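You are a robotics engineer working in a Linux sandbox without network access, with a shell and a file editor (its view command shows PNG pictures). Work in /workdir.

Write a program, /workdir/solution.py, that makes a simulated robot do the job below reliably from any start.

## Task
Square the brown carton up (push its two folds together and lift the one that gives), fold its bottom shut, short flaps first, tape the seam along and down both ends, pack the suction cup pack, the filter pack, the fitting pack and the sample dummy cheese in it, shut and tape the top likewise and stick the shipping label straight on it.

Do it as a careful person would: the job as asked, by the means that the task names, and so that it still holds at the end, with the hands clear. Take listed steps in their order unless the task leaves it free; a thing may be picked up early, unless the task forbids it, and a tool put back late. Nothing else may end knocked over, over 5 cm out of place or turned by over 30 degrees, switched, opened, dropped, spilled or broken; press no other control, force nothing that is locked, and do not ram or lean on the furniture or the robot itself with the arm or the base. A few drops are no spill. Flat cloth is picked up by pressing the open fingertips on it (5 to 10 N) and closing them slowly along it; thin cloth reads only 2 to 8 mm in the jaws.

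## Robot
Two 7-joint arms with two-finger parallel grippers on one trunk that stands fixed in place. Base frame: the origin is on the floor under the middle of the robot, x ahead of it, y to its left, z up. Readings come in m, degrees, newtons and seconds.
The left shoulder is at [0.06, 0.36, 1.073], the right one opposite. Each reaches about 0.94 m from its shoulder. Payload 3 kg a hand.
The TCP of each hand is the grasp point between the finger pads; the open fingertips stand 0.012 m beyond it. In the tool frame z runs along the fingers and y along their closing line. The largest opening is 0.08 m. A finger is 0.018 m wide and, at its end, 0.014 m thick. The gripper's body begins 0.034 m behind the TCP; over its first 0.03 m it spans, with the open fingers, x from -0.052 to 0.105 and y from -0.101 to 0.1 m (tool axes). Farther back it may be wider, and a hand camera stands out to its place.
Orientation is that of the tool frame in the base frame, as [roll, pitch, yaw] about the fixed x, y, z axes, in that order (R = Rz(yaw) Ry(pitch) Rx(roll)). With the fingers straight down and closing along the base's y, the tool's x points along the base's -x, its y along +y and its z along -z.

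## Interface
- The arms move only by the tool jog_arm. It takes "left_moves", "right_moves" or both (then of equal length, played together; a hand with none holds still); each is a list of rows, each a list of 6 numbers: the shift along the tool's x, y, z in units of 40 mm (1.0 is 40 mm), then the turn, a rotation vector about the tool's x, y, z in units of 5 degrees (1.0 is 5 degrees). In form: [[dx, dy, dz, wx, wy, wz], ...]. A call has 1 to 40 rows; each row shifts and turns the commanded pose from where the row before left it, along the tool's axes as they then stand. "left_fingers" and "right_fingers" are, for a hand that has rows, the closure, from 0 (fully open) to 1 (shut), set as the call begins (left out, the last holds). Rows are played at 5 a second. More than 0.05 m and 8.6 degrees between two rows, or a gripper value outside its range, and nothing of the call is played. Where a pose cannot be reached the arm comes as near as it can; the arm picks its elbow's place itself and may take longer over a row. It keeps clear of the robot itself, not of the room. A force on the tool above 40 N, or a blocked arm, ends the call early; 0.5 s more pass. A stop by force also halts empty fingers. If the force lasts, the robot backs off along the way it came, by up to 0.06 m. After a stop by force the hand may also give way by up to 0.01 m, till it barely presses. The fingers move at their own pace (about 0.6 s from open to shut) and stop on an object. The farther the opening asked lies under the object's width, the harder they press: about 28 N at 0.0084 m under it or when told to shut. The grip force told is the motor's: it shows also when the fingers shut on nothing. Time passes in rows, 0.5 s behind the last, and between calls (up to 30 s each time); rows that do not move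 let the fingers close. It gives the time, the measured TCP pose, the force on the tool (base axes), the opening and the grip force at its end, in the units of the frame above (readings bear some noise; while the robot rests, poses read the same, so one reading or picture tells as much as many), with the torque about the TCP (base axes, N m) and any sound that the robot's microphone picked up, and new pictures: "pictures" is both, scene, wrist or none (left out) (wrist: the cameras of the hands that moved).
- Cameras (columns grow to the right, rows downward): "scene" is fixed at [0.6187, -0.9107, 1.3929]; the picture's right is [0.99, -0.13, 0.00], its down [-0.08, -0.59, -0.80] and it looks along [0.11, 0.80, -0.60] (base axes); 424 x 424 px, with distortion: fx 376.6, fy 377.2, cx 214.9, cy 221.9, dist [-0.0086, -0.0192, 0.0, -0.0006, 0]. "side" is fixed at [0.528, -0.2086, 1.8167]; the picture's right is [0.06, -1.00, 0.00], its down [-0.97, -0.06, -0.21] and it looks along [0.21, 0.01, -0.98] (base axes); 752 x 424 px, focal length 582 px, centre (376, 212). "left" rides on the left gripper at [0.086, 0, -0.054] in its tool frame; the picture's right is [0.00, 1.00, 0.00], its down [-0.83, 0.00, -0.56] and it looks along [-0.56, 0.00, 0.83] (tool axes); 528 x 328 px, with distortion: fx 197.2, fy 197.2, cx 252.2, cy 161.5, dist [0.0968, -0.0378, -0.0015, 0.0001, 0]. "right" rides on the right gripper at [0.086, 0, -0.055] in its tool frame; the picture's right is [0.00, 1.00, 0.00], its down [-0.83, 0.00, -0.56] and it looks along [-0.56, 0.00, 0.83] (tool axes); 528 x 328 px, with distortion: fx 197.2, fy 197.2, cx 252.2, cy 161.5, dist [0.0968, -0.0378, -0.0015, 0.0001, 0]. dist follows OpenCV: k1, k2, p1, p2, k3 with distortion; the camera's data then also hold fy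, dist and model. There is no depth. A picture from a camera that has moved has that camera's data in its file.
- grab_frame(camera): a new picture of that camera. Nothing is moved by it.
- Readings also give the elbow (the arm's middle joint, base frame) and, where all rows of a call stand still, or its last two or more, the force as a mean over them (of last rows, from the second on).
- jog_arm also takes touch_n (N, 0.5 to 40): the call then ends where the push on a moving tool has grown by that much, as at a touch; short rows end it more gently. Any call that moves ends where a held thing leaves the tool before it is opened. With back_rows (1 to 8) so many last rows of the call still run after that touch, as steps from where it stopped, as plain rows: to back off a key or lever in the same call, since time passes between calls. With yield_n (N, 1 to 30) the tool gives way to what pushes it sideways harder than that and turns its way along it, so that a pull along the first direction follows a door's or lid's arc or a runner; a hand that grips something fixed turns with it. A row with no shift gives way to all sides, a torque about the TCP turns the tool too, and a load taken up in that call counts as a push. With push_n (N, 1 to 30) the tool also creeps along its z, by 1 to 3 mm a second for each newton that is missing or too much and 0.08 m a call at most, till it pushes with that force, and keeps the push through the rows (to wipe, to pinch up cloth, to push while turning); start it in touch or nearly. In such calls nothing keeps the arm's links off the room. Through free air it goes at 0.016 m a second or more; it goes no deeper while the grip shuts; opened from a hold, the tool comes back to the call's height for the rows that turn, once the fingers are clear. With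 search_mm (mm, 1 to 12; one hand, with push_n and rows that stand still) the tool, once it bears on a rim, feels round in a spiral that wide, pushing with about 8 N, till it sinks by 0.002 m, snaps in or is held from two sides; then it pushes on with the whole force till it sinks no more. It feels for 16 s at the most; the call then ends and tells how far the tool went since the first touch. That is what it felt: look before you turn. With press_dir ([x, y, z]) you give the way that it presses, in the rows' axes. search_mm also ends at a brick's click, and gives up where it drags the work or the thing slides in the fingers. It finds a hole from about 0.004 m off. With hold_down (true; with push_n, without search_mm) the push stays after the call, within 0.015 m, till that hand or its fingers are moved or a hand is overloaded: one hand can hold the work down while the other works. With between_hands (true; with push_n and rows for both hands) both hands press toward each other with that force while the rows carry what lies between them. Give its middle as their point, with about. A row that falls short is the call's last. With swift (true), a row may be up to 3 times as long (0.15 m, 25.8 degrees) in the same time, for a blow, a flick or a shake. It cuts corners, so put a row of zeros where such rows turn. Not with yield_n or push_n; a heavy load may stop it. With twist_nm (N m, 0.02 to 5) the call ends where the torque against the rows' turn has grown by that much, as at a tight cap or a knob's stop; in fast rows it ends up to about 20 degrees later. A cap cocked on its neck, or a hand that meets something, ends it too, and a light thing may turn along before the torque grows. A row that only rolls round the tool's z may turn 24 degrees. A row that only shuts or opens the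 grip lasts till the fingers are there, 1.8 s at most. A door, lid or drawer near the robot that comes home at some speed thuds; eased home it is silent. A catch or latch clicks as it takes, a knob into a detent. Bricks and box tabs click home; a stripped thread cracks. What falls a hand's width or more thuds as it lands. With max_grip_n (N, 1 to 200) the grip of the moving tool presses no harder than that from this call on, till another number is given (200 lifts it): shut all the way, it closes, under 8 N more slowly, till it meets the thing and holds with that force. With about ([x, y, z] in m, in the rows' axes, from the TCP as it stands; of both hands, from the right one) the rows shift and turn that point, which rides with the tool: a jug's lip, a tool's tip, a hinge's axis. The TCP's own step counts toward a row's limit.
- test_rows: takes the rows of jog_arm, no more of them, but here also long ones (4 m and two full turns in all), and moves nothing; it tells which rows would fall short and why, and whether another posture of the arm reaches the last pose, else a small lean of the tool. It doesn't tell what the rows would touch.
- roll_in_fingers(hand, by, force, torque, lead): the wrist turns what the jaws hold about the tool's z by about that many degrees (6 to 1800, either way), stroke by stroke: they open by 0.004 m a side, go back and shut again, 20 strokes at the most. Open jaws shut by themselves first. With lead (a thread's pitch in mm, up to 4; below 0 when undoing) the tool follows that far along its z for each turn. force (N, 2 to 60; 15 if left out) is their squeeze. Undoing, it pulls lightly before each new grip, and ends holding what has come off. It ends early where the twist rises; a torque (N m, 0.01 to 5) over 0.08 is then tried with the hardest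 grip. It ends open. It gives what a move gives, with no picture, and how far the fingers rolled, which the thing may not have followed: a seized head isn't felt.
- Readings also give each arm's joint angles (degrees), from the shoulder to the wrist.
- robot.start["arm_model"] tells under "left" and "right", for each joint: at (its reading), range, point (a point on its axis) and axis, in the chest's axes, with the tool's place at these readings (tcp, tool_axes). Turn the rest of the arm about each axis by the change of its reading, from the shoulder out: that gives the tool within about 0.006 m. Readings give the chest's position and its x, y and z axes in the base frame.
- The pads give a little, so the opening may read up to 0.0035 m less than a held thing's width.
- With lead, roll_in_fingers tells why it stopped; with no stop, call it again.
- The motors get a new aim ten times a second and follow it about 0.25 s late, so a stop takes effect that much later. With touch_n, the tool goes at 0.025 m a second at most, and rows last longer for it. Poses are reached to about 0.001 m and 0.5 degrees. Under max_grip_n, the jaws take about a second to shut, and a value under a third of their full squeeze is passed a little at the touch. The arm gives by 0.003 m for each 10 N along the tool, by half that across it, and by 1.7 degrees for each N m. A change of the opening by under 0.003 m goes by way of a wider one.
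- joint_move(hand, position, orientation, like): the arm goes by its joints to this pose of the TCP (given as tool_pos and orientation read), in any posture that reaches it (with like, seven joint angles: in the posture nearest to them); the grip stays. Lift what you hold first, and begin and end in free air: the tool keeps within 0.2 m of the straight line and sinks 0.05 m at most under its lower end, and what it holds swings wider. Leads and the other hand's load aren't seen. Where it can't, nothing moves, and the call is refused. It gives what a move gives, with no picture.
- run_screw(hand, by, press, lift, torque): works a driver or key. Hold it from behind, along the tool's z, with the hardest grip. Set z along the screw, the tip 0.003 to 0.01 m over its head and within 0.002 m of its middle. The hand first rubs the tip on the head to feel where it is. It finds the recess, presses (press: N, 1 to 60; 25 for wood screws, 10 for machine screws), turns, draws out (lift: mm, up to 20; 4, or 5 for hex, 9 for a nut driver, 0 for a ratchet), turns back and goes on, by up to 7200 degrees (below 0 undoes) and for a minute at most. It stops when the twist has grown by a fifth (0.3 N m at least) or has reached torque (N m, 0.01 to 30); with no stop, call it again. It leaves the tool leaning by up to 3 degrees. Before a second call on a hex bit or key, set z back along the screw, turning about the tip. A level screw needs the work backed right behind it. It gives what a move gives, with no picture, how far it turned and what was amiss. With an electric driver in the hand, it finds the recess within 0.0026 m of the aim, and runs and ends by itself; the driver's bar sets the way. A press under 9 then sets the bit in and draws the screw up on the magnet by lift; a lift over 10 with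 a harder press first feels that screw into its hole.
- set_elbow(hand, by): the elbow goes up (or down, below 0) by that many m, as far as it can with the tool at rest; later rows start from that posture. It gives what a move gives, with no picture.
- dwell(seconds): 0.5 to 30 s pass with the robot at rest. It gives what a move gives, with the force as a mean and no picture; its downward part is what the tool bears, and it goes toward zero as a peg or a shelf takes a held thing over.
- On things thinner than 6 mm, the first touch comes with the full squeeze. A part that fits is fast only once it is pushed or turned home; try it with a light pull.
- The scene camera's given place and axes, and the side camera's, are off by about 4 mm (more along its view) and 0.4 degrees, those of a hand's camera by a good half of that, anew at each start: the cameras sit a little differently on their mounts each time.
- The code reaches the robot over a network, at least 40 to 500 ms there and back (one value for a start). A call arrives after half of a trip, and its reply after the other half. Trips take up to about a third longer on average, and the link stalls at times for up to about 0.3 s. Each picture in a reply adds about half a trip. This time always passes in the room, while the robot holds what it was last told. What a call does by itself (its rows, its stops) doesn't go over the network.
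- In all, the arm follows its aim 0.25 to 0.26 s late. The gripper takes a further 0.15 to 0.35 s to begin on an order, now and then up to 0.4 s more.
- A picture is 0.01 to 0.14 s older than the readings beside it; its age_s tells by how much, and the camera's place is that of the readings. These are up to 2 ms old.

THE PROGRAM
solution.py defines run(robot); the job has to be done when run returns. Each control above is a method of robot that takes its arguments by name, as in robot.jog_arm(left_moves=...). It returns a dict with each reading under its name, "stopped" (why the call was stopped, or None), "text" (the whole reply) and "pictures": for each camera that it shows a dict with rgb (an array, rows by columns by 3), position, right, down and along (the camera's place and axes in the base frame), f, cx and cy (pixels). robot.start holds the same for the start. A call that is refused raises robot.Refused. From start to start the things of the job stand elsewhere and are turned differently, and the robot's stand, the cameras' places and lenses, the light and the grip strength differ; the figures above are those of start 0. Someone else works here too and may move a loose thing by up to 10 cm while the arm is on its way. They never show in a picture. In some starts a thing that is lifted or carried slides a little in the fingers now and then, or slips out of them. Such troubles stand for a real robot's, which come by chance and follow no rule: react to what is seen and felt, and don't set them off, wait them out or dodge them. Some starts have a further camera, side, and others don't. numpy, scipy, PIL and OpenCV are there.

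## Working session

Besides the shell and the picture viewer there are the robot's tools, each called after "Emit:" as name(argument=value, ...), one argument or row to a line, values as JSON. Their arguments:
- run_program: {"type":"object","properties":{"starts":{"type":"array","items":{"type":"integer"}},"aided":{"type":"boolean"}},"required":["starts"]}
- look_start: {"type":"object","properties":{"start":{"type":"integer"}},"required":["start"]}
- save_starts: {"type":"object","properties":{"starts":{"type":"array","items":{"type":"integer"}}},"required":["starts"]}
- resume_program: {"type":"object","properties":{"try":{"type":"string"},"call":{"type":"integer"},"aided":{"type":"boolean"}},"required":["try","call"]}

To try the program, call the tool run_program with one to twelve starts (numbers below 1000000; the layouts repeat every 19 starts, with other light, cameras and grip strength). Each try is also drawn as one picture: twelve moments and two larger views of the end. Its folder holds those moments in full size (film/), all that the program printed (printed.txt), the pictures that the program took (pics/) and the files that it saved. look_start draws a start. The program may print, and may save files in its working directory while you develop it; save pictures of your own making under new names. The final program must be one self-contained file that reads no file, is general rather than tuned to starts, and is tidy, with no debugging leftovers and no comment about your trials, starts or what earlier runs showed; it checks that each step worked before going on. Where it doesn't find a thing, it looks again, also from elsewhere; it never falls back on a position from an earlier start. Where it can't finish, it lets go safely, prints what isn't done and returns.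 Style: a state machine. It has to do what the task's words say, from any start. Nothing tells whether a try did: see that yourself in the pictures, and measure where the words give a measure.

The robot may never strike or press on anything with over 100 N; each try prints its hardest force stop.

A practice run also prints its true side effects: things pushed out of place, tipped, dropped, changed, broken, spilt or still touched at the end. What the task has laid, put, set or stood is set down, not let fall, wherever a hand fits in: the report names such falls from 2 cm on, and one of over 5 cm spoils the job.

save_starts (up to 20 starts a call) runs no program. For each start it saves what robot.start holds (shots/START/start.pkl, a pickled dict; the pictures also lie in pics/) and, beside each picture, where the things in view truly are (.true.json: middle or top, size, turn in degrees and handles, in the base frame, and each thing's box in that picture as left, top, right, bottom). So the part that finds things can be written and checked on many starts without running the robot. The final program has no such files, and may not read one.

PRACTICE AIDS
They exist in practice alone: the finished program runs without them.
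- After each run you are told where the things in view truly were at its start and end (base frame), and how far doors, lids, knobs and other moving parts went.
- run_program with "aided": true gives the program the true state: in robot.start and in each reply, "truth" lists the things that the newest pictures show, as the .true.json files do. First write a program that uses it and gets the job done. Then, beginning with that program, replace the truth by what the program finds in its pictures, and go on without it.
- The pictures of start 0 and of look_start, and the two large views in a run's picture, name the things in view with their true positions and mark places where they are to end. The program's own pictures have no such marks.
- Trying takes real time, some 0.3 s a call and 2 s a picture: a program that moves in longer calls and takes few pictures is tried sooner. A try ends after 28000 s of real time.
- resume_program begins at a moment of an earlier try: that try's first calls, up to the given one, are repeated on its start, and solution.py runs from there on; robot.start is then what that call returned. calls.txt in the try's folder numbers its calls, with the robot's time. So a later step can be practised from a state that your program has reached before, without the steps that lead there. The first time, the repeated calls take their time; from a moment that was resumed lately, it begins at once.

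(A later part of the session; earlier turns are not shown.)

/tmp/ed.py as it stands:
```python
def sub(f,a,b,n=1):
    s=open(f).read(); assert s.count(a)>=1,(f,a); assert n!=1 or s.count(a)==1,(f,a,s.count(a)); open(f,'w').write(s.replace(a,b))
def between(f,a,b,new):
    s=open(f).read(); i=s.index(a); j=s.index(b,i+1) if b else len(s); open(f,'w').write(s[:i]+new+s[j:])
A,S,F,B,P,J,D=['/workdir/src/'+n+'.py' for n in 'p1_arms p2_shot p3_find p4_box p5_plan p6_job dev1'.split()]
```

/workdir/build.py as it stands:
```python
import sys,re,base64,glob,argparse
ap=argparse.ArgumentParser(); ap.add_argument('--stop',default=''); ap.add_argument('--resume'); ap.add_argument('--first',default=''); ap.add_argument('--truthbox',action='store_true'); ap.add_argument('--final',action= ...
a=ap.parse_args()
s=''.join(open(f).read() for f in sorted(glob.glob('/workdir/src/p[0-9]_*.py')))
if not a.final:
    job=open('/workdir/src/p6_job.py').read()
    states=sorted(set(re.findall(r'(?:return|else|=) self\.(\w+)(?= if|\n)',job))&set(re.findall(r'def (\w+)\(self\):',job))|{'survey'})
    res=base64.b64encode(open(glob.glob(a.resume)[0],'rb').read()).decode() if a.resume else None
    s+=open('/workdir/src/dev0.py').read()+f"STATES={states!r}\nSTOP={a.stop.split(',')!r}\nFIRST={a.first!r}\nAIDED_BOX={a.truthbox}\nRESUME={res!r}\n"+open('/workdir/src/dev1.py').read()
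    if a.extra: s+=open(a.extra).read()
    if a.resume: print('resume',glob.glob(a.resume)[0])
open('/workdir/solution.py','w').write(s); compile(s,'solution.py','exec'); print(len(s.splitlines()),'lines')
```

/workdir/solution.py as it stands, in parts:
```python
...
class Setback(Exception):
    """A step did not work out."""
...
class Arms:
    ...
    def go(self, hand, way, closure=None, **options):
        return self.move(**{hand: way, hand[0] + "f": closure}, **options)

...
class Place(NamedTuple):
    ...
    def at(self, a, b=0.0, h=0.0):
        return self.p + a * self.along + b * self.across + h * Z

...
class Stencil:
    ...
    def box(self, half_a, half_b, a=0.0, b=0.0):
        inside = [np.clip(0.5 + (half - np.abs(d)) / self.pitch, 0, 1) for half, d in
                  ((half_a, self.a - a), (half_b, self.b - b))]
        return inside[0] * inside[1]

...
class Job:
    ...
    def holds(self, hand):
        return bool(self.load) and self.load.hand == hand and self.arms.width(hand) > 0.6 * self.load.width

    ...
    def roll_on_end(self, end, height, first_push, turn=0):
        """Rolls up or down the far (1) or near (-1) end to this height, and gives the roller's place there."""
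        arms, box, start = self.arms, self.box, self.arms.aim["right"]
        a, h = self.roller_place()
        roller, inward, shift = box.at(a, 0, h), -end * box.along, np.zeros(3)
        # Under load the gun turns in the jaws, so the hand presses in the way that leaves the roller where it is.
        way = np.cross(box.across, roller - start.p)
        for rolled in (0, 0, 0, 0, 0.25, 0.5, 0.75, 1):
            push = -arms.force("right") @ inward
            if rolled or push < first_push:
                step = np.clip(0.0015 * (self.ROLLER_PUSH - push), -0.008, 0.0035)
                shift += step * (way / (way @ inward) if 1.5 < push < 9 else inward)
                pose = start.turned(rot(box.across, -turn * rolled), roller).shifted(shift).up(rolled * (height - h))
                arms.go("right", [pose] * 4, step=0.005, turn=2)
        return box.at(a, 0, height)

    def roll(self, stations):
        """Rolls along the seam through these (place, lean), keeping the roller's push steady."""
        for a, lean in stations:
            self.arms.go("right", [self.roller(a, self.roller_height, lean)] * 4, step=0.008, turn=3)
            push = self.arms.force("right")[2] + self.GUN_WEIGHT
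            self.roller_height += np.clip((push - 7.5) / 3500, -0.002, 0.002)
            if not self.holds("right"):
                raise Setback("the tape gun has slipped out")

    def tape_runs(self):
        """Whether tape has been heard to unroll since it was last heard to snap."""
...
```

View /workdir/v/a.png

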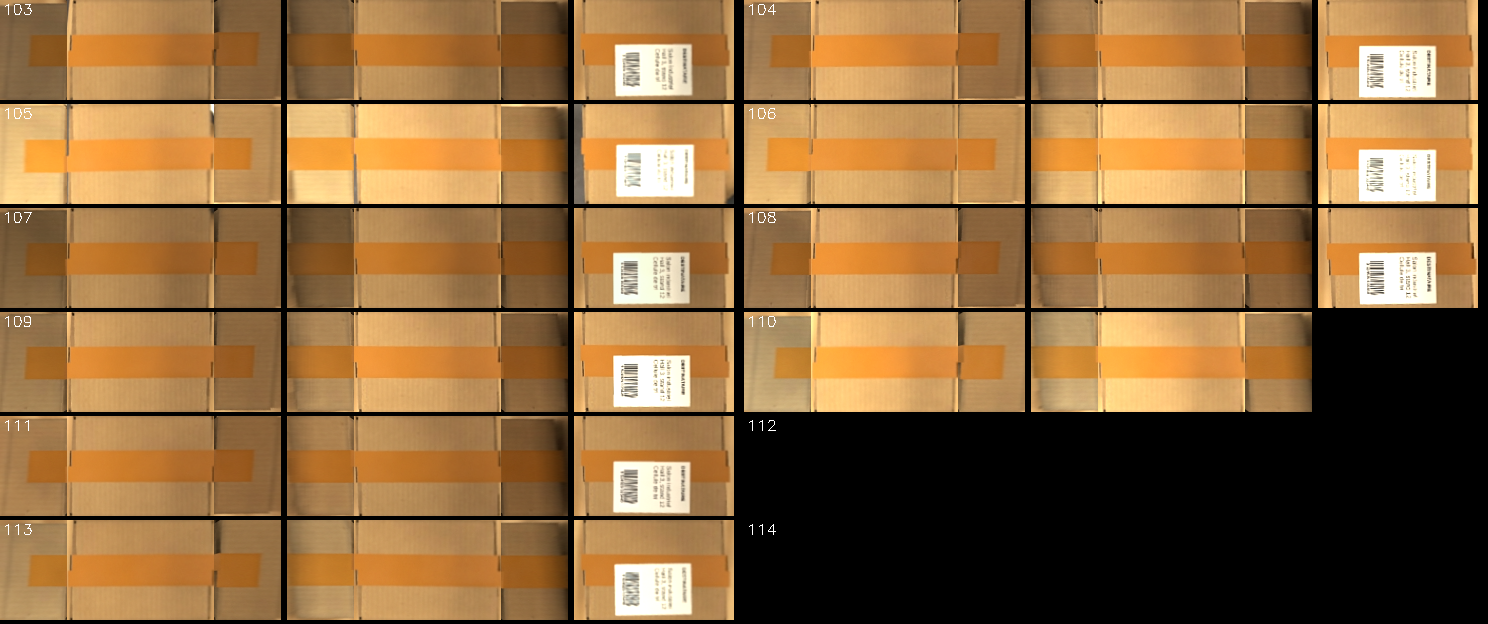

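```bash
cd /workdir && python3 - <<'E'
exec(open('/tmp/ed.py').read())
sub(J,'''                arms.go("right", [pose] * 4, step=0.005, turn=2)
        return box.at(a, 0, height)
''','''                arms.go("right", [pose] * 4, step=0.005, turn=2)
                self.check_gun()
        return box.at(a, 0, height)
''')
sub(J,'''            if not self.holds("right"):
                raise Setback("the tape gun has slipped out")

    def tape_runs''','''            self.check_gun()

    def check_gun(self):
        if not self.holds("right"):
            raise Setback("the tape gun has slipped out")

    def tape_runs''')
E
python3 build.py && wc -l solution.py && python3 - < /tmp/lint.py | head
```

```text
2322 lines
2322 solution.py
noattr Item find_tumbled
unused glimpsed points
unused glimpsed shot
noattr Cheese upright
noattr Cheese pattern
noattr Pack upright
noattr Pack upright
never used __getattr__
```

Emit:
run_program(
  starts=[115,116,117,118,119,120,121,122,123,124,125,126],
)

```text
start 115: the program ran to its end; ended at 1007 s after 416 calls; force stops 0; side effects: none; picture: runs/063_start115/film.png
truly, at the start (base frame, m): brown carton middle [0.696, -0.245, 0.742], turned -85.0 degrees; suction cup pack middle [0.585, -0.003, 0.758], turned -155.0 degrees; brown carton inside top [0.654, -0.249, 0.818], turned -85.0 degrees; filter pack middle [0.667, 0.215, 0.76], turned -136.0 degrees; fitting pack middle [0.721, 0.115, 0.754], turned -179.0 degrees; sample dummy cheese middle [0.691, -0.071, 0.758], turned -44.0 degrees; shipping label middle [0.898, 0.049, 0.815], turned -59.0 degrees; brown carton left bottom flap middle [0.611, -0.223, 0.748], turned to 0.0 degrees (shut 90.0, open 0.0); brown carton front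 bottom flap middle [0.61, -0.253, 0.742], turned to 0.0 degrees (shut 90.0, open 0.0); brown carton left wall middle [0.693, -0.215, 0.748], turned to 2.0 degrees (shut 90.0, open 0.0); brown carton back bottom flap middle [0.625, -0.402, 0.751], turned to 0.0 degrees (shut 90.0, open 0.0); brown carton back wall middle [0.711, -0.394, 0.751], turned to 178.0 degrees (shut 90.0, open 0.0); brown carton left top flap middle [0.776, -0.207, 0.748], turned to 0.0 degrees (shut 90.0, open 0.0); brown carton front top flap middle [0.782, -0.237, 0.742], turned to 0.0 degrees (shut 90.0, open 0.0); brown carton back top flap middle [0.797, -0.386, 0.751], turned to 0.0 degrees (shut 90.0, open 0.0)
truly, at the end (base frame, m): brown carton middle [0.694, -0.282, 0.79], turned -179.0 degrees; suction cup pack middle [0.743, -0.202, 0.765], turned 1.0 degrees; brown carton inside top [0.692, -0.206, 0.748], turned -179.0 degrees; filter pack middle [0.66, -0.205, 0.767], turned 1.0 degrees; fitting pack middle [0.651, -0.206, 0.801], turned 2.0 degrees; sample dummy cheese middle [0.733, -0.204, 0.801], turned 11.0 degrees; shipping label middle [0.685, -0.235, 0.84], turned -89.0 degrees; blue tape gun middle [0.819, -0.661, 0.769], turned -14.0 degrees; label feeder middle [0.921, 0.062, 0.777], turned -58.0 degrees; brown carton back top flap middle [0.691, -0.167, 0.838], turned to 90.0 degrees (shut 90.0, open 0.0); brown carton back wall middle [0.69, -0.129, 0.79], turned to 90.3 degrees (shut 90.0, open 0.0); brown carton front top flap middle [0.693, -0.244, 0.838], turned to 90.1 degrees (shut 90.0, open 0.0)
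truly, parts that move: brown carton left bottom flap turns from 90 (shut) to 0 (open) degrees: 0 at the start, -4.8 to 108.7 on the way, 89.7 at the end; brown carton front bottom flap turns from 90 (shut) to 0 (open) degrees: 0 at the start, -108.2 to 90.3 on the way, 90 at the end; brown carton left wall turns from 90 (shut) to 0 (open) degrees: 2 at the start, 2 to 135 on the way, 89.7 at the end; brown carton back bottom flap turns from 90 (shut) to 0 (open) degrees: 0 at the start, -109.2 to 90.3 on the way, 90 at the end; brown carton back wall turns from 90 (shut) to 0 (open) degrees: 178 at the start, 45 to 178 on the way, 90.3 at the end; brown carton left top flap turns from 90 (shut) to 0 (open) degrees: 0 at the start, 0 to 99.2 on the way, 89.8 at the end; brown carton front top flap turns from 90 (shut) to 0 (open) degrees: 0 at the start, -107.7 to 90.3 on the way, 90.1 at the end; brown carton back top flap turns from 90 (shut) to 0 (open) degrees: 0 at the start, -108.5 to 90.3 on the way, 90 at the end
pack: the right hand's jaws read 0.000 m instead of 0.046 m
The job is done.

start 116: the program ran to its end; ended at 1148 s after 470 calls; force stops 1, the hardest at 40 N; side effects: none; picture: runs/063_start116/film.png
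truly, at the start (base frame, m): brown carton middle [0.665, -0.135, 0.742], turned -91.0 degrees; suction cup pack middle [0.629, 0.198, 0.758], turned 148.0 degrees; brown carton inside top [0.623, -0.134, 0.818], turned -91.0 degrees; filter pack middle [0.646, 0.057, 0.76], turned 95.0 degrees; fitting pack middle [0.74, 0.186, 0.754], turned 160.0 degrees; sample dummy cheese middle [0.776, 0.021, 0.758], turned -95.0 degrees; shipping label middle [0.87, 0.115, 0.815], turned -90.0 degrees; brown carton back bottom flap middle [0.576, -0.283, 0.751], turned to 0.0 degrees (shut 90.0, open 0.0); brown carton front bottom flap middle [0.579, -0.133, 0.742], turned to 0.0 degrees (shut 90.0, open 0.0); brown carton left bottom flap middle [0.584, -0.103, 0.748], turned to 0.0 degrees (shut 90.0, open 0.0); brown carton right bottom flap middle [0.579, -0.313, 0.744], turned to -0.0 degrees (shut 90.0, open 0.0); brown carton back wall middle [0.662, -0.285, 0.751], turned to 178.0 degrees (shut 90.0, open 0.0); brown carton left wall middle [0.666, -0.105, 0.748], turned to 2.0 degrees (shut 90.0, open 0.0); brown carton right wall middle [0.662, -0.315, 0.744], turned to 2.0 degrees (shut 90.0, open 0.0); brown carton back top flap middle [0.749, -0.287, 0.751], turned to 0.0 degrees (shut 90.0, open 0.0); brown carton left top flap middle [0.748, -0.107, 0.748], turned to 0.0 degrees (shut 90.0, open 0.0)
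truly, at the end (base frame, m): brown carton middle [0.693, -0.28, 0.79], turned 179.0 degrees; suction cup pack middle [0.741, -0.206, 0.765], turned -1.0 degrees; brown carton inside top [0.694, -0.203, 0.748], turned 179.0 degrees; filter pack middle [0.657, -0.201, 0.767], turned 0.0 degrees; fitting pack middle [0.651, -0.204, 0.801], turned 179.0 degrees; sample dummy cheese middle [0.733, -0.203, 0.801], turned -133.0 degrees; shipping label middle [0.691, -0.231, 0.84], turned -92.0 degrees; blue tape gun middle [0.744, -0.586, 0.769], turned 9.0 degrees; label feeder middle [0.896, 0.115, 0.777], turned -90.0 degrees; brown carton back top flap middle [0.694, -0.164, 0.838], turned to 90.1 degrees (shut 90.0, open 0.0); brown carton back wall middle [0.694, -0.126, 0.79], turned to 90.3 degrees (shut 90.0, open 0.0); brown carton front top flap middle [0.694, -0.242, 0.838], turned to 90.1 degrees (shut 90.0, open 0.0)
truly, parts that move: brown carton back bottom flap turns from 90 (shut) to 0 (open) degrees: 0 at the start, -107.6 to 90.3 on the way, 90 at the end; brown carton front bottom flap turns from 90 (shut) to 0 (open) degrees: 0 at the start, -109.8 to 90.3 on the way, 90 at the end; brown carton left bottom flap turns from 90 (shut) to 0 (open) degrees: 0 at the start, -5.7 to 109.5 on the way, 89.7 at the end; brown carton right bottom flap turns from 90 (shut) to 0 (open) degrees: -0 at the start, -1.9 to 113.5 on the way, 89.7 at the end; brown carton back wall turns from 90 (shut) to 0 (open) degrees: 178 at the start, 45.7 to 178 on the way, 90.3 at the end; brown carton left wall turns from 90 (shut) to 0 (open) degrees: 2 at the start, 2 to 134.3 on the way, 89.7 at the end; brown carton right wall turns from 90 (shut) to 0 (open) degrees: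 2 at the start, 2 to 134.3 on the way, 89.7 at the end; brown carton back top flap turns from 90 (shut) to 0 (open) degrees: 0 at the start, -109.2 to 90.3 on the way, 90.1 at the end
pack: stopped in row 8 (right hand): the held thing left the tool; the commanded pose is now the measured one
pack: the right hand's jaws read 0.000 m instead of 0.046 m
pack: stopped in row 6 (left hand): the force on the tool passed its limit at 40 N (the readings are from after the stop); the commanded pose is now the measured one
pack: stopped in row 4 (left hand): the held thing left the tool; the commanded pose is now the measured one
pack: stopped in row 5 (right hand): the held thing left the tool; the commanded pose is now the measured one
pack: stopped in row 5 (right hand): the held thing left the tool; the commanded pose is now the measured one
The job is done.

start 117: the program ran to its end; ended at 1032 s after 379 calls; force stops 1, the hardest at 40 N; side effects: none; picture: runs/063_start117/film.png
truly, at the start (base frame, m): brown carton middle [0.727, -0.324, 0.742], turned -89.0 degrees; suction cup pack middle [0.686, 0.18, 0.758], turned -13.0 degrees; brown carton inside top [0.685, -0.324, 0.818], turned -89.0 degrees; filter pack middle [0.685, -0.067, 0.76], turned 39.0 degrees; fitting pack middle [0.615, 0.025, 0.754], turned 11.0 degrees; sample dummy cheese middle [0.865, -0.163, 0.758], turned 12.0 degrees; shipping label middle [0.866, 0.069, 0.815], turned -90.0 degrees; brown carton back bottom flap middle [0.642, -0.475, 0.751], turned to 0.0 degrees (shut 90.0, open 0.0); brown carton front bottom flap middle [0.64, -0.325, 0.742], turned to 0.0 degrees (shut 90.0, open 0.0); brown carton left bottom flap middle [0.644, -0.295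, 0.748], turned to 0.0 degrees (shut 90.0, open 0.0); brown carton right bottom flap middle [0.646, -0.505, 0.744], turned to -0.0 degrees (shut 90.0, open 0.0); brown carton back wall middle [0.728, -0.474, 0.751], turned to 178.0 degrees (shut 90.0, open 0.0); brown carton left wall middle [0.726, -0.294, 0.748], turned to 2.0 degrees (shut 90.0, open 0.0); brown carton right wall middle [0.729, -0.504, 0.744], turned to 2.0 degrees (shut 90.0, open 0.0); label feeder middle [0.892, 0.069, 0.777], turned -90.0 degrees; brown carton back top flap middle [0.815, -0.473, 0.751], turned to 0.0 degrees (shut 90.0, open 0.0)
truly, at the end (base frame, m): brown carton middle [0.676, -0.286, 0.79], turned 179.0 degrees; suction cup pack middle [0.727, -0.209, 0.765], turned 179.0 degrees; brown carton inside top [0.678, -0.21, 0.748], turned 179.0 degrees; filter pack middle [0.64, -0.207, 0.767], turned 179.0 degrees; fitting pack middle [0.635, -0.209, 0.801], turned 179.0 degrees; sample dummy cheese middle [0.716, -0.209, 0.801], turned -11.0 degrees; shipping label middle [0.723, -0.237, 0.84], turned -89.0 degrees; blue tape gun middle [0.761, -0.664, 0.769], turned 23.0 degrees; label feeder middle [0.892, 0.069, 0.777], turned -90.0 degrees; brown carton back top flap middle [0.676, -0.171, 0.838], turned to 90.0 degrees (shut 90.0, open 0.0); brown carton back wall middle [0.677, -0.133, 0.79], turned to 91.4 degrees (shut 90.0, open 0.0); brown carton front top flap middle [0.677, -0.248, 0.838], turned to 90.1 degrees (shut 90.0, open 0.0)
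truly, parts that move: brown carton back bottom flap turns from 90 (shut) to 0 (open) degrees: 0 at the start, -108.1 to 90.3 on the way, 90 at the end; brown carton front bottom flap turns from 90 (shut) to 0 (open) degrees: 0 at the start, -110.2 to 90.3 on the way, 90 at the end; brown carton left bottom flap turns from 90 (shut) to 0 (open) degrees: 0 at the start, -4.7 to 108.3 on the way, 89.7 at the end; brown carton right bottom flap turns from 90 (shut) to 0 (open) degrees: -0 at the start, -0.8 to 110.3 on the way, 89.7 at the end; brown carton back wall turns from 90 (shut) to 0 (open) degrees: 178 at the start, 45 to 178 on the way, 91.4 at the end; brown carton left wall turns from 90 (shut) to 0 (open) degrees: 2 at the start, 2 to 135 on the way, 88.6 at the end; brown carton right wall turns from 90 (shut) to 0 (open) degrees: 2 at the start, 2 to 135 on the way, 88.6 at the end; brown carton back top flap turns from 90 (shut) to 0 (open) degrees: 0 at the start, -108.9 to 90.3 on the way, 90 at the end
press_label: stopped in row 4 (left hand): the force on the tool passed its limit at 40 N (the readings are from after the stop); the commanded pose is now the measured one
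The job is done.

start 118: the program ran to its end; ended at 1024 s after 390 calls; force stops 0; side effects: none; picture: runs/063_start118/film.png
truly, at the start (base frame, m): brown carton middle [0.765, -0.155, 0.742], turned -90.0 degrees; suction cup pack middle [0.804, 0.127, 0.758], turned -67.0 degrees; brown carton inside top [0.723, -0.155, 0.818], turned -90.0 degrees; filter pack middle [0.618, 0.145, 0.76], turned 139.0 degrees; fitting pack middle [0.732, 0.249, 0.754], turned -126.0 degrees; sample dummy cheese middle [0.737, 0.01, 0.758], turned -75.0 degrees; shipping label middle [0.92, 0.115, 0.815], turned -90.0 degrees; brown carton back bottom flap middle [0.679, -0.305, 0.751], turned to 0.0 degrees (shut 90.0, open 0.0); brown carton right bottom flap middle [0.682, -0.335, 0.744], turned to -0.0 degrees (shut 90.0, open 0.0); brown carton front bottom flap middle [0.679, -0.155, 0.742], turned to 0.0 degrees (shut 90.0, open 0.0); brown carton left bottom flap middle [0.683, -0.125, 0.748], turned to 0.0 degrees (shut 90.0, open 0.0); brown carton back wall middle [0.765, -0.305, 0.751], turned to 178.0 degrees (shut 90.0, open 0.0); brown carton right wall middle [0.765, -0.336, 0.744], turned to 2.0 degrees (shut 90.0, open 0.0); brown carton left wall middle [0.765, -0.125, 0.748], turned to 2.0 degrees (shut 90.0, open 0.0); brown carton back top flap middle [0.851, -0.305, 0.751], turned to 0.0 degrees (shut 90.0, open 0.0); brown carton right top flap middle [0.847, -0.335, 0.744], turned to -0.0 degrees (shut 90.0, open 0.0)
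truly, at the end (base frame, m): brown carton middle [0.699, -0.286, 0.79], turned -180.0 degrees; suction cup pack middle [0.741, -0.207, 0.765], turned -179.0 degrees; brown carton inside top [0.698, -0.209, 0.748], turned -180.0 degrees; filter pack middle [0.658, -0.206, 0.767], turned -179.0 degrees; fitting pack middle [0.658, -0.208, 0.801], turned 0.0 degrees; sample dummy cheese middle [0.738, -0.21, 0.801], turned -21.0 degrees; shipping label middle [0.692, -0.238, 0.84], turned -90.0 degrees; blue tape gun middle [0.796, -0.586, 0.769], turned 10.0 degrees; label feeder middle [0.946, 0.115, 0.777], turned -90.0 degrees; brown carton front top flap middle [0.698, -0.247, 0.838], turned to 90.1 degrees (shut 90.0, open 0.0); brown carton back top flap middle [0.694, -0.17, 0.838], turned to 90.0 degrees (shut 90.0, open 0.0); brown carton back wall middle [0.694, -0.132, 0.79], turned to 91.4 degrees (shut 90.0, open 0.0)
truly, parts that move: brown carton back bottom flap turns from 90 (shut) to 0 (open) degrees: 0 at the start, -107.2 to 90.3 on the way, 90 at the end; brown carton right bottom flap turns from 90 (shut) to 0 (open) degrees: -0 at the start, -2 to 110.7 on the way, 89.7 at the end; brown carton front bottom flap turns from 90 (shut) to 0 (open) degrees: 0 at the start, -108.2 to 90.3 on the way, 90 at the end; brown carton left bottom flap turns from 90 (shut) to 0 (open) degrees: 0 at the start, -4.2 to 109 on the way, 89.7 at the end; brown carton back wall turns from 90 (shut) to 0 (open) degrees: 178 at the start, 46.2 to 178 on the way, 91.4 at the end; brown carton right wall turns from 90 (shut) to 0 (open) degrees: 2 at the start, 2 to 133.8 on the way, 88.6 at the end; brown carton left wall turns from 90 (shut) to 0 (open) degrees: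 2 at the start, 2 to 133.8 on the way, 88.6 at the end; brown carton back top flap turns from 90 (shut) to 0 (open) degrees: 0 at the start, -109.9 to 90.3 on the way, 90 at the end
clear_room: the suction cup pack is not to be felt
aim_gun: stopped in row 8 (right hand): the held thing left the tool; the commanded pose is now the measured one
The job is done.

start 119: the program ran to its end; ended at 877 s after 351 calls; force stops 0; side effects: none; picture: runs/063_start119/film.png
truly, at the start (base frame, m): brown carton middle [0.792, -0.293, 0.742], turned -117.0 degrees; suction cup pack middle [0.705, -0.095, 0.758], turned 110.0 degrees; brown carton inside top [0.754, -0.274, 0.818], turned -117.0 degrees; filter pack middle [0.836, -0.098, 0.76], turned -46.0 degrees; fitting pack middle [0.708, 0.104, 0.754], turned 67.0 degrees; sample dummy cheese middle [0.659, 0.009, 0.758], turned -37.0 degrees; shipping label middle [0.825, 0.05, 0.815], turned -64.0 degrees; brown carton back bottom flap middle [0.648, -0.389, 0.751], turned to 0.0 degrees (shut 90.0, open 0.0); brown carton right bottom flap middle [0.638, -0.417, 0.744], turned to -0.0 degrees (shut 90.0, open 0.0); brown carton back wall middle [0.725, -0.427, 0.751], turned to 178.0 degrees (shut 90.0, open 0.0); label feeder middle [0.849, 0.061, 0.777], turned -64.0 degrees; brown carton front bottom flap middle [0.715, -0.255, 0.742], turned to 0.0 degrees (shut 90.0, open 0.0); brown carton left bottom flap middle [0.732, -0.229, 0.748], turned to 0.0 degrees (shut 90.0, open 0.0); brown carton left wall middle [0.806, -0.266, 0.748], turned to 2.0 degrees (shut 90.0, open 0.0); brown carton back top flap middle [0.802, -0.466, 0.751], turned to 0.0 degrees (shut 90.0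, open 0.0)
truly, at the end (base frame, m): brown carton middle [0.694, -0.272, 0.864], turned 1.0 degrees; suction cup pack middle [0.624, 0.156, 0.758], turned 88.0 degrees; brown carton inside top [0.692, -0.195, 0.906], turned 1.0 degrees; filter pack middle [0.696, 0.203, 0.76], turned 23.0 degrees; fitting pack middle [0.786, 0.184, 0.754], turned 67.0 degrees; sample dummy cheese middle [0.659, 0.009, 0.758], turned -37.0 degrees; shipping label middle [0.825, 0.05, 0.815], turned -64.0 degrees; brown carton back wall middle [0.694, -0.118, 0.864], turned to 91.3 degrees (shut 90.0, open 0.0); label feeder middle [0.849, 0.061, 0.777], turned -64.0 degrees; brown carton back bottom flap middle [0.695, -0.157, 0.912], turned to 90.1 degrees (shut 90.0, open 0.0); brown carton front bottom flap middle [0.693, -0.234, 0.912], turned to 90.1 degrees (shut 90.0, open 0.0); brown carton left bottom flap middle [0.625, -0.198, 0.908], turned to 89.8 degrees (shut 90.0, open 0.0); blue tape gun middle [0.819, -0.324, 0.789], turned 170.0 degrees; brown carton right bottom flap middle [0.763, -0.193, 0.908], turned to 89.8 degrees (shut 90.0, open 0.0); brown carton back top flap middle [0.694, -0.119, 0.778], turned to 0.3 degrees (shut 90.0, open 0.0); brown carton left wall middle [0.587, -0.198, 0.864], turned to 88.7 degrees (shut 90.0, open 0.0)
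truly, parts that move: brown carton back bottom flap turns from 90 (shut) to 0 (open) degrees: 0 at the start, -107.6 to 90.3 on the way, 90.1 at the end; brown carton right bottom flap turns from 90 (shut) to 0 (open) degrees: -0 at the start, -0.7 to 109.9 on the way, 89.8 at the end; brown carton back wall turns from 90 (shut) to 0 (open) degrees: 178 at the start, 45.4 to 178 on the way, 91.3 at the end; brown carton front bottom flap turns from 90 (shut) to 0 (open) degrees: 0 at the start, -108.5 to 90.3 on the way, 90.1 at the end; brown carton left bottom flap turns from 90 (shut) to 0 (open) degrees: 0 at the start, -6.5 to 109 on the way, 89.8 at the end; brown carton left wall turns from 90 (shut) to 0 (open) degrees: 2 at the start, 2 to 134.6 on the way, 88.7 at the end; brown carton back top flap turns from 90 (shut) to 0 (open) degrees: 0 at the start, 0 to 5.6 on the way, 0.3 at the end; brown carton left top flap turns from 90 (shut) to 0 (open) degrees: 0 at the start, 0 to 0 on the way, 0 at the end
return_gun: stopped in row 20 (right hand): the held thing left the tool; the commanded pose is now the measured one
fetch_gun: the right hand can't get at the fallen tape gun
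fetch_gun: the right hand can't get at the fallen tape gun
fetch_gun: the right hand can't get at the fallen tape gun
fetch_gun: the right hand can't get at the fallen tape gun
turn_over: the hands are not on the carton's walls
turn_over: the hands are not on the carton's walls
turn_over: the hands are not on the carton's walls
Not done: pack the suction cup pack; pack the filter pack; pack the fitting pack; pack the sample dummy cheese; shut and tape its top; stick the label on; put the tape gun back

start 120: the program ran to its end; ended at 993 s after 395 calls; force stops 0; side effects: none; picture: runs/063_start120/film.png
truly, at the start (base frame, m): brown carton middle [0.665, -0.257, 0.742], turned -95.0 degrees; suction cup pack middle [0.634, -0.067, 0.758], turned 103.0 degrees; brown carton inside top [0.623, -0.254, 0.818], turned -95.0 degrees; filter pack middle [0.664, 0.062, 0.76], turned -31.0 degrees; fitting pack middle [0.847, 0.071, 0.754], turned 32.0 degrees; sample dummy cheese middle [0.689, 0.159, 0.758], turned 175.0 degrees; shipping label middle [0.824, -0.052, 0.815], turned -95.0 degrees; brown carton back bottom flap middle [0.566, -0.399, 0.751], turned to 0.0 degrees (shut 90.0, open 0.0); brown carton front bottom flap middle [0.579, -0.25, 0.742], turned to 0.0 degrees (shut 90.0, open 0.0); brown carton left bottom flap middle [0.585, -0.22, 0.748], turned to 0.0 degrees (shut 90.0, open 0.0); brown carton right bottom flap middle [0.568, -0.43, 0.744], turned to -0.0 degrees (shut 90.0, open 0.0); label feeder middle [0.85, -0.054, 0.777], turned -95.0 degrees; brown carton back wall middle [0.653, -0.407, 0.751], turned to 178.0 degrees (shut 90.0, open 0.0); brown carton left wall middle [0.668, -0.227, 0.748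], turned to 2.0 degrees (shut 90.0, open 0.0); brown carton right wall middle [0.65, -0.437, 0.744], turned to 2.0 degrees (shut 90.0, open 0.0); brown carton back top flap middle [0.739, -0.414, 0.751], turned to 0.0 degrees (shut 90.0, open 0.0)
truly, at the end (base frame, m): brown carton middle [0.679, -0.331, 0.79], turned 179.0 degrees; suction cup pack middle [0.73, -0.258, 0.765], turned 179.0 degrees; brown carton inside top [0.681, -0.254, 0.748], turned 179.0 degrees; filter pack middle [0.642, -0.254, 0.767], turned -1.0 degrees; fitting pack middle [0.635, -0.253, 0.801], turned 178.0 degrees; sample dummy cheese middle [0.722, -0.257, 0.801], turned 136.0 degrees; shipping label middle [0.67, -0.282, 0.84], turned -92.0 degrees; blue tape gun middle [0.803, -0.74, 0.769], turned 2.0 degrees; brown carton front top flap middle [0.68, -0.293, 0.838], turned to 90.1 degrees (shut 90.0, open 0.0); label feeder middle [0.85, -0.055, 0.777], turned -94.0 degrees
truly, parts that move: brown carton back bottom flap turns from 90 (shut) to 0 (open) degrees: 0 at the start, -105 to 90.3 on the way, 90 at the end; brown carton front bottom flap turns from 90 (shut) to 0 (open) degrees: 0 at the start, -111.7 to 90.3 on the way, 90 at the end; brown carton left bottom flap turns from 90 (shut) to 0 (open) degrees: 0 at the start, -4.6 to 108.7 on the way, 89.7 at the end; brown carton right bottom flap turns from 90 (shut) to 0 (open) degrees: -0 at the start, -1.8 to 111.9 on the way, 89.7 at the end; brown carton back wall turns from 90 (shut) to 0 (open) degrees: 178 at the start, 45 to 178 on the way, 91.3 at the end; brown carton left wall turns from 90 (shut) to 0 (open) degrees: 2 at the start, 2 to 135 on the way, 88.7 at the end; brown carton right wall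 turns from 90 (shut) to 0 (open) degrees: 2 at the start, 2 to 135 on the way, 88.7 at the end; brown carton back top flap turns from 90 (shut) to 0 (open) degrees: 0 at the start, -110 to 90.4 on the way, 90 at the end
pack: the right hand's jaws read 0.000 m instead of 0.044 m
The job is done.

start 121: the program ran to its end; ended at 956 s after 391 calls; force stops 0; side effects: none; picture: runs/063_start121/film.png
truly, at the start (base frame, m): brown carton middle [0.704, -0.207, 0.742], turned -58.0 degrees; suction cup pack middle [0.599, 0.212, 0.758], turned 96.0 degrees; brown carton inside top [0.668, -0.229, 0.818], turned -58.0 degrees; filter pack middle [0.658, -0.037, 0.76], turned 18.0 degrees; fitting pack middle [0.664, 0.085, 0.754], turned -16.0 degrees; sample dummy cheese middle [0.765, 0.033, 0.758], turned 11.0 degrees; shipping label middle [0.894, 0.159, 0.815], turned -115.0 degrees; brown carton left bottom flap middle [0.618, -0.225, 0.748], turned to 0.0 degrees (shut 90.0, open 0.0); brown carton front bottom flap middle [0.631, -0.253, 0.742], turned to 0.0 degrees (shut 90.0, open 0.0); brown carton back bottom flap middle [0.711, -0.379, 0.751], turned to 0.0 degrees (shut 90.0, open 0.0); brown carton right bottom flap middle [0.73, -0.403, 0.744], turned to -0.0 degrees (shut 90.0, open 0.0); brown carton left wall middle [0.688, -0.181, 0.748], turned to 2.0 degrees (shut 90.0, open 0.0); brown carton back wall middle [0.784, -0.333, 0.751], turned to 178.0 degrees (shut 90.0, open 0.0); label feeder middle [0.917, 0.148, 0.777], turned -115.0 degrees; brown carton right wall middle [0.8, -0.359, 0.744], turned to 2.0 degrees (shut 90.0, open 0.0); brown carton left top flap middle [0.757, -0.137, 0.748], turned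 to 0.0 degrees (shut 90.0, open 0.0)
truly, at the end (base frame, m): brown carton middle [0.697, -0.283, 0.79], turned -179.0 degrees; suction cup pack middle [0.744, -0.204, 0.765], turned 2.0 degrees; brown carton inside top [0.696, -0.206, 0.748], turned -179.0 degrees; filter pack middle [0.656, -0.205, 0.767], turned -179.0 degrees; fitting pack middle [0.651, -0.205, 0.801], turned 0.0 degrees; sample dummy cheese middle [0.734, -0.207, 0.801], turned 64.0 degrees; shipping label middle [0.689, -0.239, 0.84], turned -89.0 degrees; blue tape gun middle [0.755, -0.589, 0.769], turned 0.0 degrees; label feeder middle [0.917, 0.148, 0.777], turned -115.0 degrees; brown carton back top flap middle [0.69, -0.167, 0.838], turned to 90.0 degrees (shut 90.0, open 0.0); brown carton back wall middle [0.689, -0.129, 0.79], turned to 92.4 degrees (shut 90.0, open 0.0); brown carton front top flap middle [0.696, -0.244, 0.838], turned to 90.1 degrees (shut 90.0, open 0.0)
truly, parts that move: brown carton left bottom flap turns from 90 (shut) to 0 (open) degrees: 0 at the start, -5 to 106.5 on the way, 89.7 at the end; brown carton front bottom flap turns from 90 (shut) to 0 (open) degrees: 0 at the start, -106.7 to 90.3 on the way, 90 at the end; brown carton back bottom flap turns from 90 (shut) to 0 (open) degrees: 0 at the start, -109.4 to 90.3 on the way, 90 at the end; brown carton right bottom flap turns from 90 (shut) to 0 (open) degrees: -0 at the start, -1.1 to 110.8 on the way, 89.7 at the end; brown carton left wall turns from 90 (shut) to 0 (open) degrees: 2 at the start, 2 to 135 on the way, 87.6 at the end; brown carton back wall turns from 90 (shut) to 0 (open) degrees: 178 at the start, 45 to 178 on the way, 92.4 at the end; brown carton right wall turns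 from 90 (shut) to 0 (open) degrees: 2 at the start, 2 to 135 on the way, 87.6 at the end; brown carton left top flap turns from 90 (shut) to 0 (open) degrees: 0 at the start, 0 to 99.1 on the way, 89.8 at the end
clear_room: stopped in row 4 (left hand): the held thing left the tool; the commanded pose is now the measured one
The job is done.

start 122: the program ran to its end; ended at 974 s after 394 calls; force stops 0; side effects: none; picture: runs/063_start122/film.png
truly, at the start (base frame, m): brown carton middle [0.665, -0.261, 0.742], turned -52.0 degrees; suction cup pack middle [0.64, 0.188, 0.758], turned -123.0 degrees; brown carton inside top [0.631, -0.287, 0.818], turned -52.0 degrees; filter pack middle [0.684, 0.031, 0.76], turned 83.0 degrees; fitting pack middle [0.778, 0.197, 0.754], turned 148.0 degrees; sample dummy cheese middle [0.794, -0.097, 0.758], turned 168.0 degrees; shipping label middle [0.852, 0.049, 0.815], turned -98.0 degrees; brown carton left bottom flap middle [0.581, -0.288, 0.748], turned to 0.0 degrees (shut 90.0, open 0.0); brown carton front bottom flap middle [0.596, -0.314, 0.742], turned to 0.0 degrees (shut 90.0, open 0.0); brown carton left wall middle [0.646, -0.237, 0.748], turned to 2.0 degrees (shut 90.0, open 0.0); brown carton left top flap middle [0.712, -0.187, 0.748], turned to 0.0 degrees (shut 90.0, open 0.0); brown carton front top flap middle [0.733, -0.209, 0.742], turned to 0.0 degrees (shut 90.0, open 0.0); brown carton back bottom flap middle [0.688, -0.433, 0.751], turned to 0.0 degrees (shut 90.0, open 0.0); brown carton back wall middle [0.756, -0.38, 0.751], turned to 178.0 degrees (shut 90.0, open 0.0)
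truly, at the end (base frame, m): brown carton middle [0.699, -0.287, 0.79], turned 180.0 degrees; suction cup pack middle [0.743, -0.209, 0.765], turned 180.0 degrees; brown carton inside top [0.699, -0.21, 0.748], turned 180.0 degrees; filter pack middle [0.658, -0.207, 0.767], turned 0.0 degrees; fitting pack middle [0.656, -0.211, 0.801], turned -180.0 degrees; sample dummy cheese middle [0.738, -0.21, 0.801], turned 102.0 degrees; shipping label middle [0.723, -0.237, 0.84], turned -89.0 degrees; blue tape gun middle [0.767, -0.62, 0.769], turned 12.0 degrees; label feeder middle [0.877, 0.046, 0.777], turned -98.0 degrees; brown carton back top flap middle [0.693, -0.171, 0.838], turned to 90.0 degrees (shut 90.0, open 0.0); brown carton back wall middle [0.693, -0.133, 0.79], turned to 92.5 degrees (shut 90.0, open 0.0); brown carton front top flap middle [0.699, -0.249, 0.838], turned to 90.1 degrees (shut 90.0, open 0.0)
truly, parts that move: brown carton left bottom flap turns from 90 (shut) to 0 (open) degrees: 0 at the start, -5.8 to 108.9 on the way, 89.7 at the end; brown carton front bottom flap turns from 90 (shut) to 0 (open) degrees: 0 at the start, -108.9 to 90.3 on the way, 90 at the end; brown carton left wall turns from 90 (shut) to 0 (open) degrees: 2 at the start, 2 to 134.8 on the way, 87.5 at the end; brown carton left top flap turns from 90 (shut) to 0 (open) degrees: 0 at the start, 0 to 95.6 on the way, 89.8 at the end; brown carton front top flap turns from 90 (shut) to 0 (open) degrees: 0 at the start, -107.7 to 90.3 on the way, 90.1 at the end; brown carton back bottom flap turns from 90 (shut) to 0 (open) degrees: 0 at the start, -108.4 to 90.3 on the way, 90 at the end; brown carton back wall turns from 90 (shut) to 0 (open) degrees: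 178 at the start, 45.2 to 178 on the way, 92.5 at the end; brown carton back top flap turns from 90 (shut) to 0 (open) degrees: 0 at the start, -109.5 to 90.3 on the way, 90 at the end
fold_right_flap: the right flap doesn't fold down
fold_right_flap: the right flap doesn't fold down
The job is done.

start 123: the program ran to its end; ended at 931 s after 371 calls; force stops 0; side effects: none; picture: runs/063_start123/film.png
truly, at the start (base frame, m): brown carton middle [0.695, -0.123, 0.742], turned -72.0 degrees; suction cup pack middle [0.607, 0.221, 0.758], turned -87.0 degrees; brown carton inside top [0.654, -0.136, 0.818], turned -72.0 degrees; filter pack middle [0.799, 0.219, 0.76], turned -42.0 degrees; fitting pack middle [0.731, 0.108, 0.754], turned -4.0 degrees; sample dummy cheese middle [0.602, 0.067, 0.758], turned -93.0 degrees; shipping label middle [0.907, 0.152, 0.815], turned -114.0 degrees; brown carton left bottom flap middle [0.607, -0.12, 0.748], turned to 0.0 degrees (shut 90.0, open 0.0); brown carton front bottom flap middle [0.612, -0.15, 0.742], turned to 0.0 degrees (shut 90.0, open 0.0); brown carton back bottom flap middle [0.659, -0.292, 0.751], turned to 0.0 degrees (shut 90.0, open 0.0); brown carton left wall middle [0.685, -0.095, 0.748], turned to 2.0 degrees (shut 90.0, open 0.0); brown carton right bottom flap middle [0.672, -0.32, 0.744], turned to -0.0 degrees (shut 90.0, open 0.0); brown carton back wall middle [0.741, -0.266, 0.751], turned to 178.0 degrees (shut 90.0, open 0.0); brown carton left top flap middle [0.764, -0.069, 0.748], turned to 0.0 degrees (shut 90.0, open 0.0)
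truly, at the end (base frame, m): brown carton middle [0.693, -0.264, 0.79], turned -179.0 degrees; suction cup pack middle [0.736, -0.184, 0.765], turned -179.0 degrees; brown carton inside top [0.692, -0.187, 0.748], turned -179.0 degrees; filter pack middle [0.648, -0.187, 0.767], turned 1.0 degrees; fitting pack middle [0.647, -0.189, 0.801], turned -179.0 degrees; sample dummy cheese middle [0.729, -0.186, 0.801], turned -32.0 degrees; shipping label middle [0.681, -0.218, 0.84], turned -89.0 degrees; blue tape gun middle [0.753, -0.486, 0.769], turned 17.0 degrees; label feeder middle [0.93, 0.141, 0.777], turned -114.0 degrees; brown carton back top flap middle [0.688, -0.149, 0.838], turned to 90.0 degrees (shut 90.0, open 0.0); brown carton back wall middle [0.687, -0.111, 0.79], turned to 91.4 degrees (shut 90.0, open 0.0); small round dummy cheese middle [0.718, -0.882, 0.771], turned -69.0 degrees; small round dummy cheese middle [0.801, -0.882, 0.771], turned 153.0 degrees; brown carton front top flap middle [0.692, -0.226, 0.838], turned to 90.1 degrees (shut 90.0, open 0.0)
truly, parts that move: brown carton left bottom flap turns from 90 (shut) to 0 (open) degrees: 0 at the start, -5.9 to 108.3 on the way, 89.7 at the end; brown carton front bottom flap turns from 90 (shut) to 0 (open) degrees: 0 at the start, -107 to 90.3 on the way, 90 at the end; brown carton back bottom flap turns from 90 (shut) to 0 (open) degrees: 0 at the start, -110.9 to 90.3 on the way, 90 at the end; brown carton left wall turns from 90 (shut) to 0 (open) degrees: 2 at the start, 2 to 134.5 on the way, 88.5 at the end; brown carton right bottom flap turns from 90 (shut) to 0 (open) degrees: -0 at the start, -1 to 107.7 on the way, 89.7 at the end; brown carton back wall turns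 from 90 (shut) to 0 (open) degrees: 178 at the start, 45.5 to 178 on the way, 91.4 at the end; brown carton left top flap turns from 90 (shut) to 0 (open) degrees: 0 at the start, 0 to 95.7 on the way, 89.8 at the end; brown carton back top flap turns from 90 (shut) to 0 (open) degrees: 0 at the start, -108.8 to 90.3 on the way, 90 at the end
pack: stopped in row 5 (left hand): the held thing left the tool; the commanded pose is now the measured one
The job is done.

start 124: the program ran to its end; ended at 1007 s after 411 calls; force stops 0; side effects: none; picture: runs/063_start124/film.png
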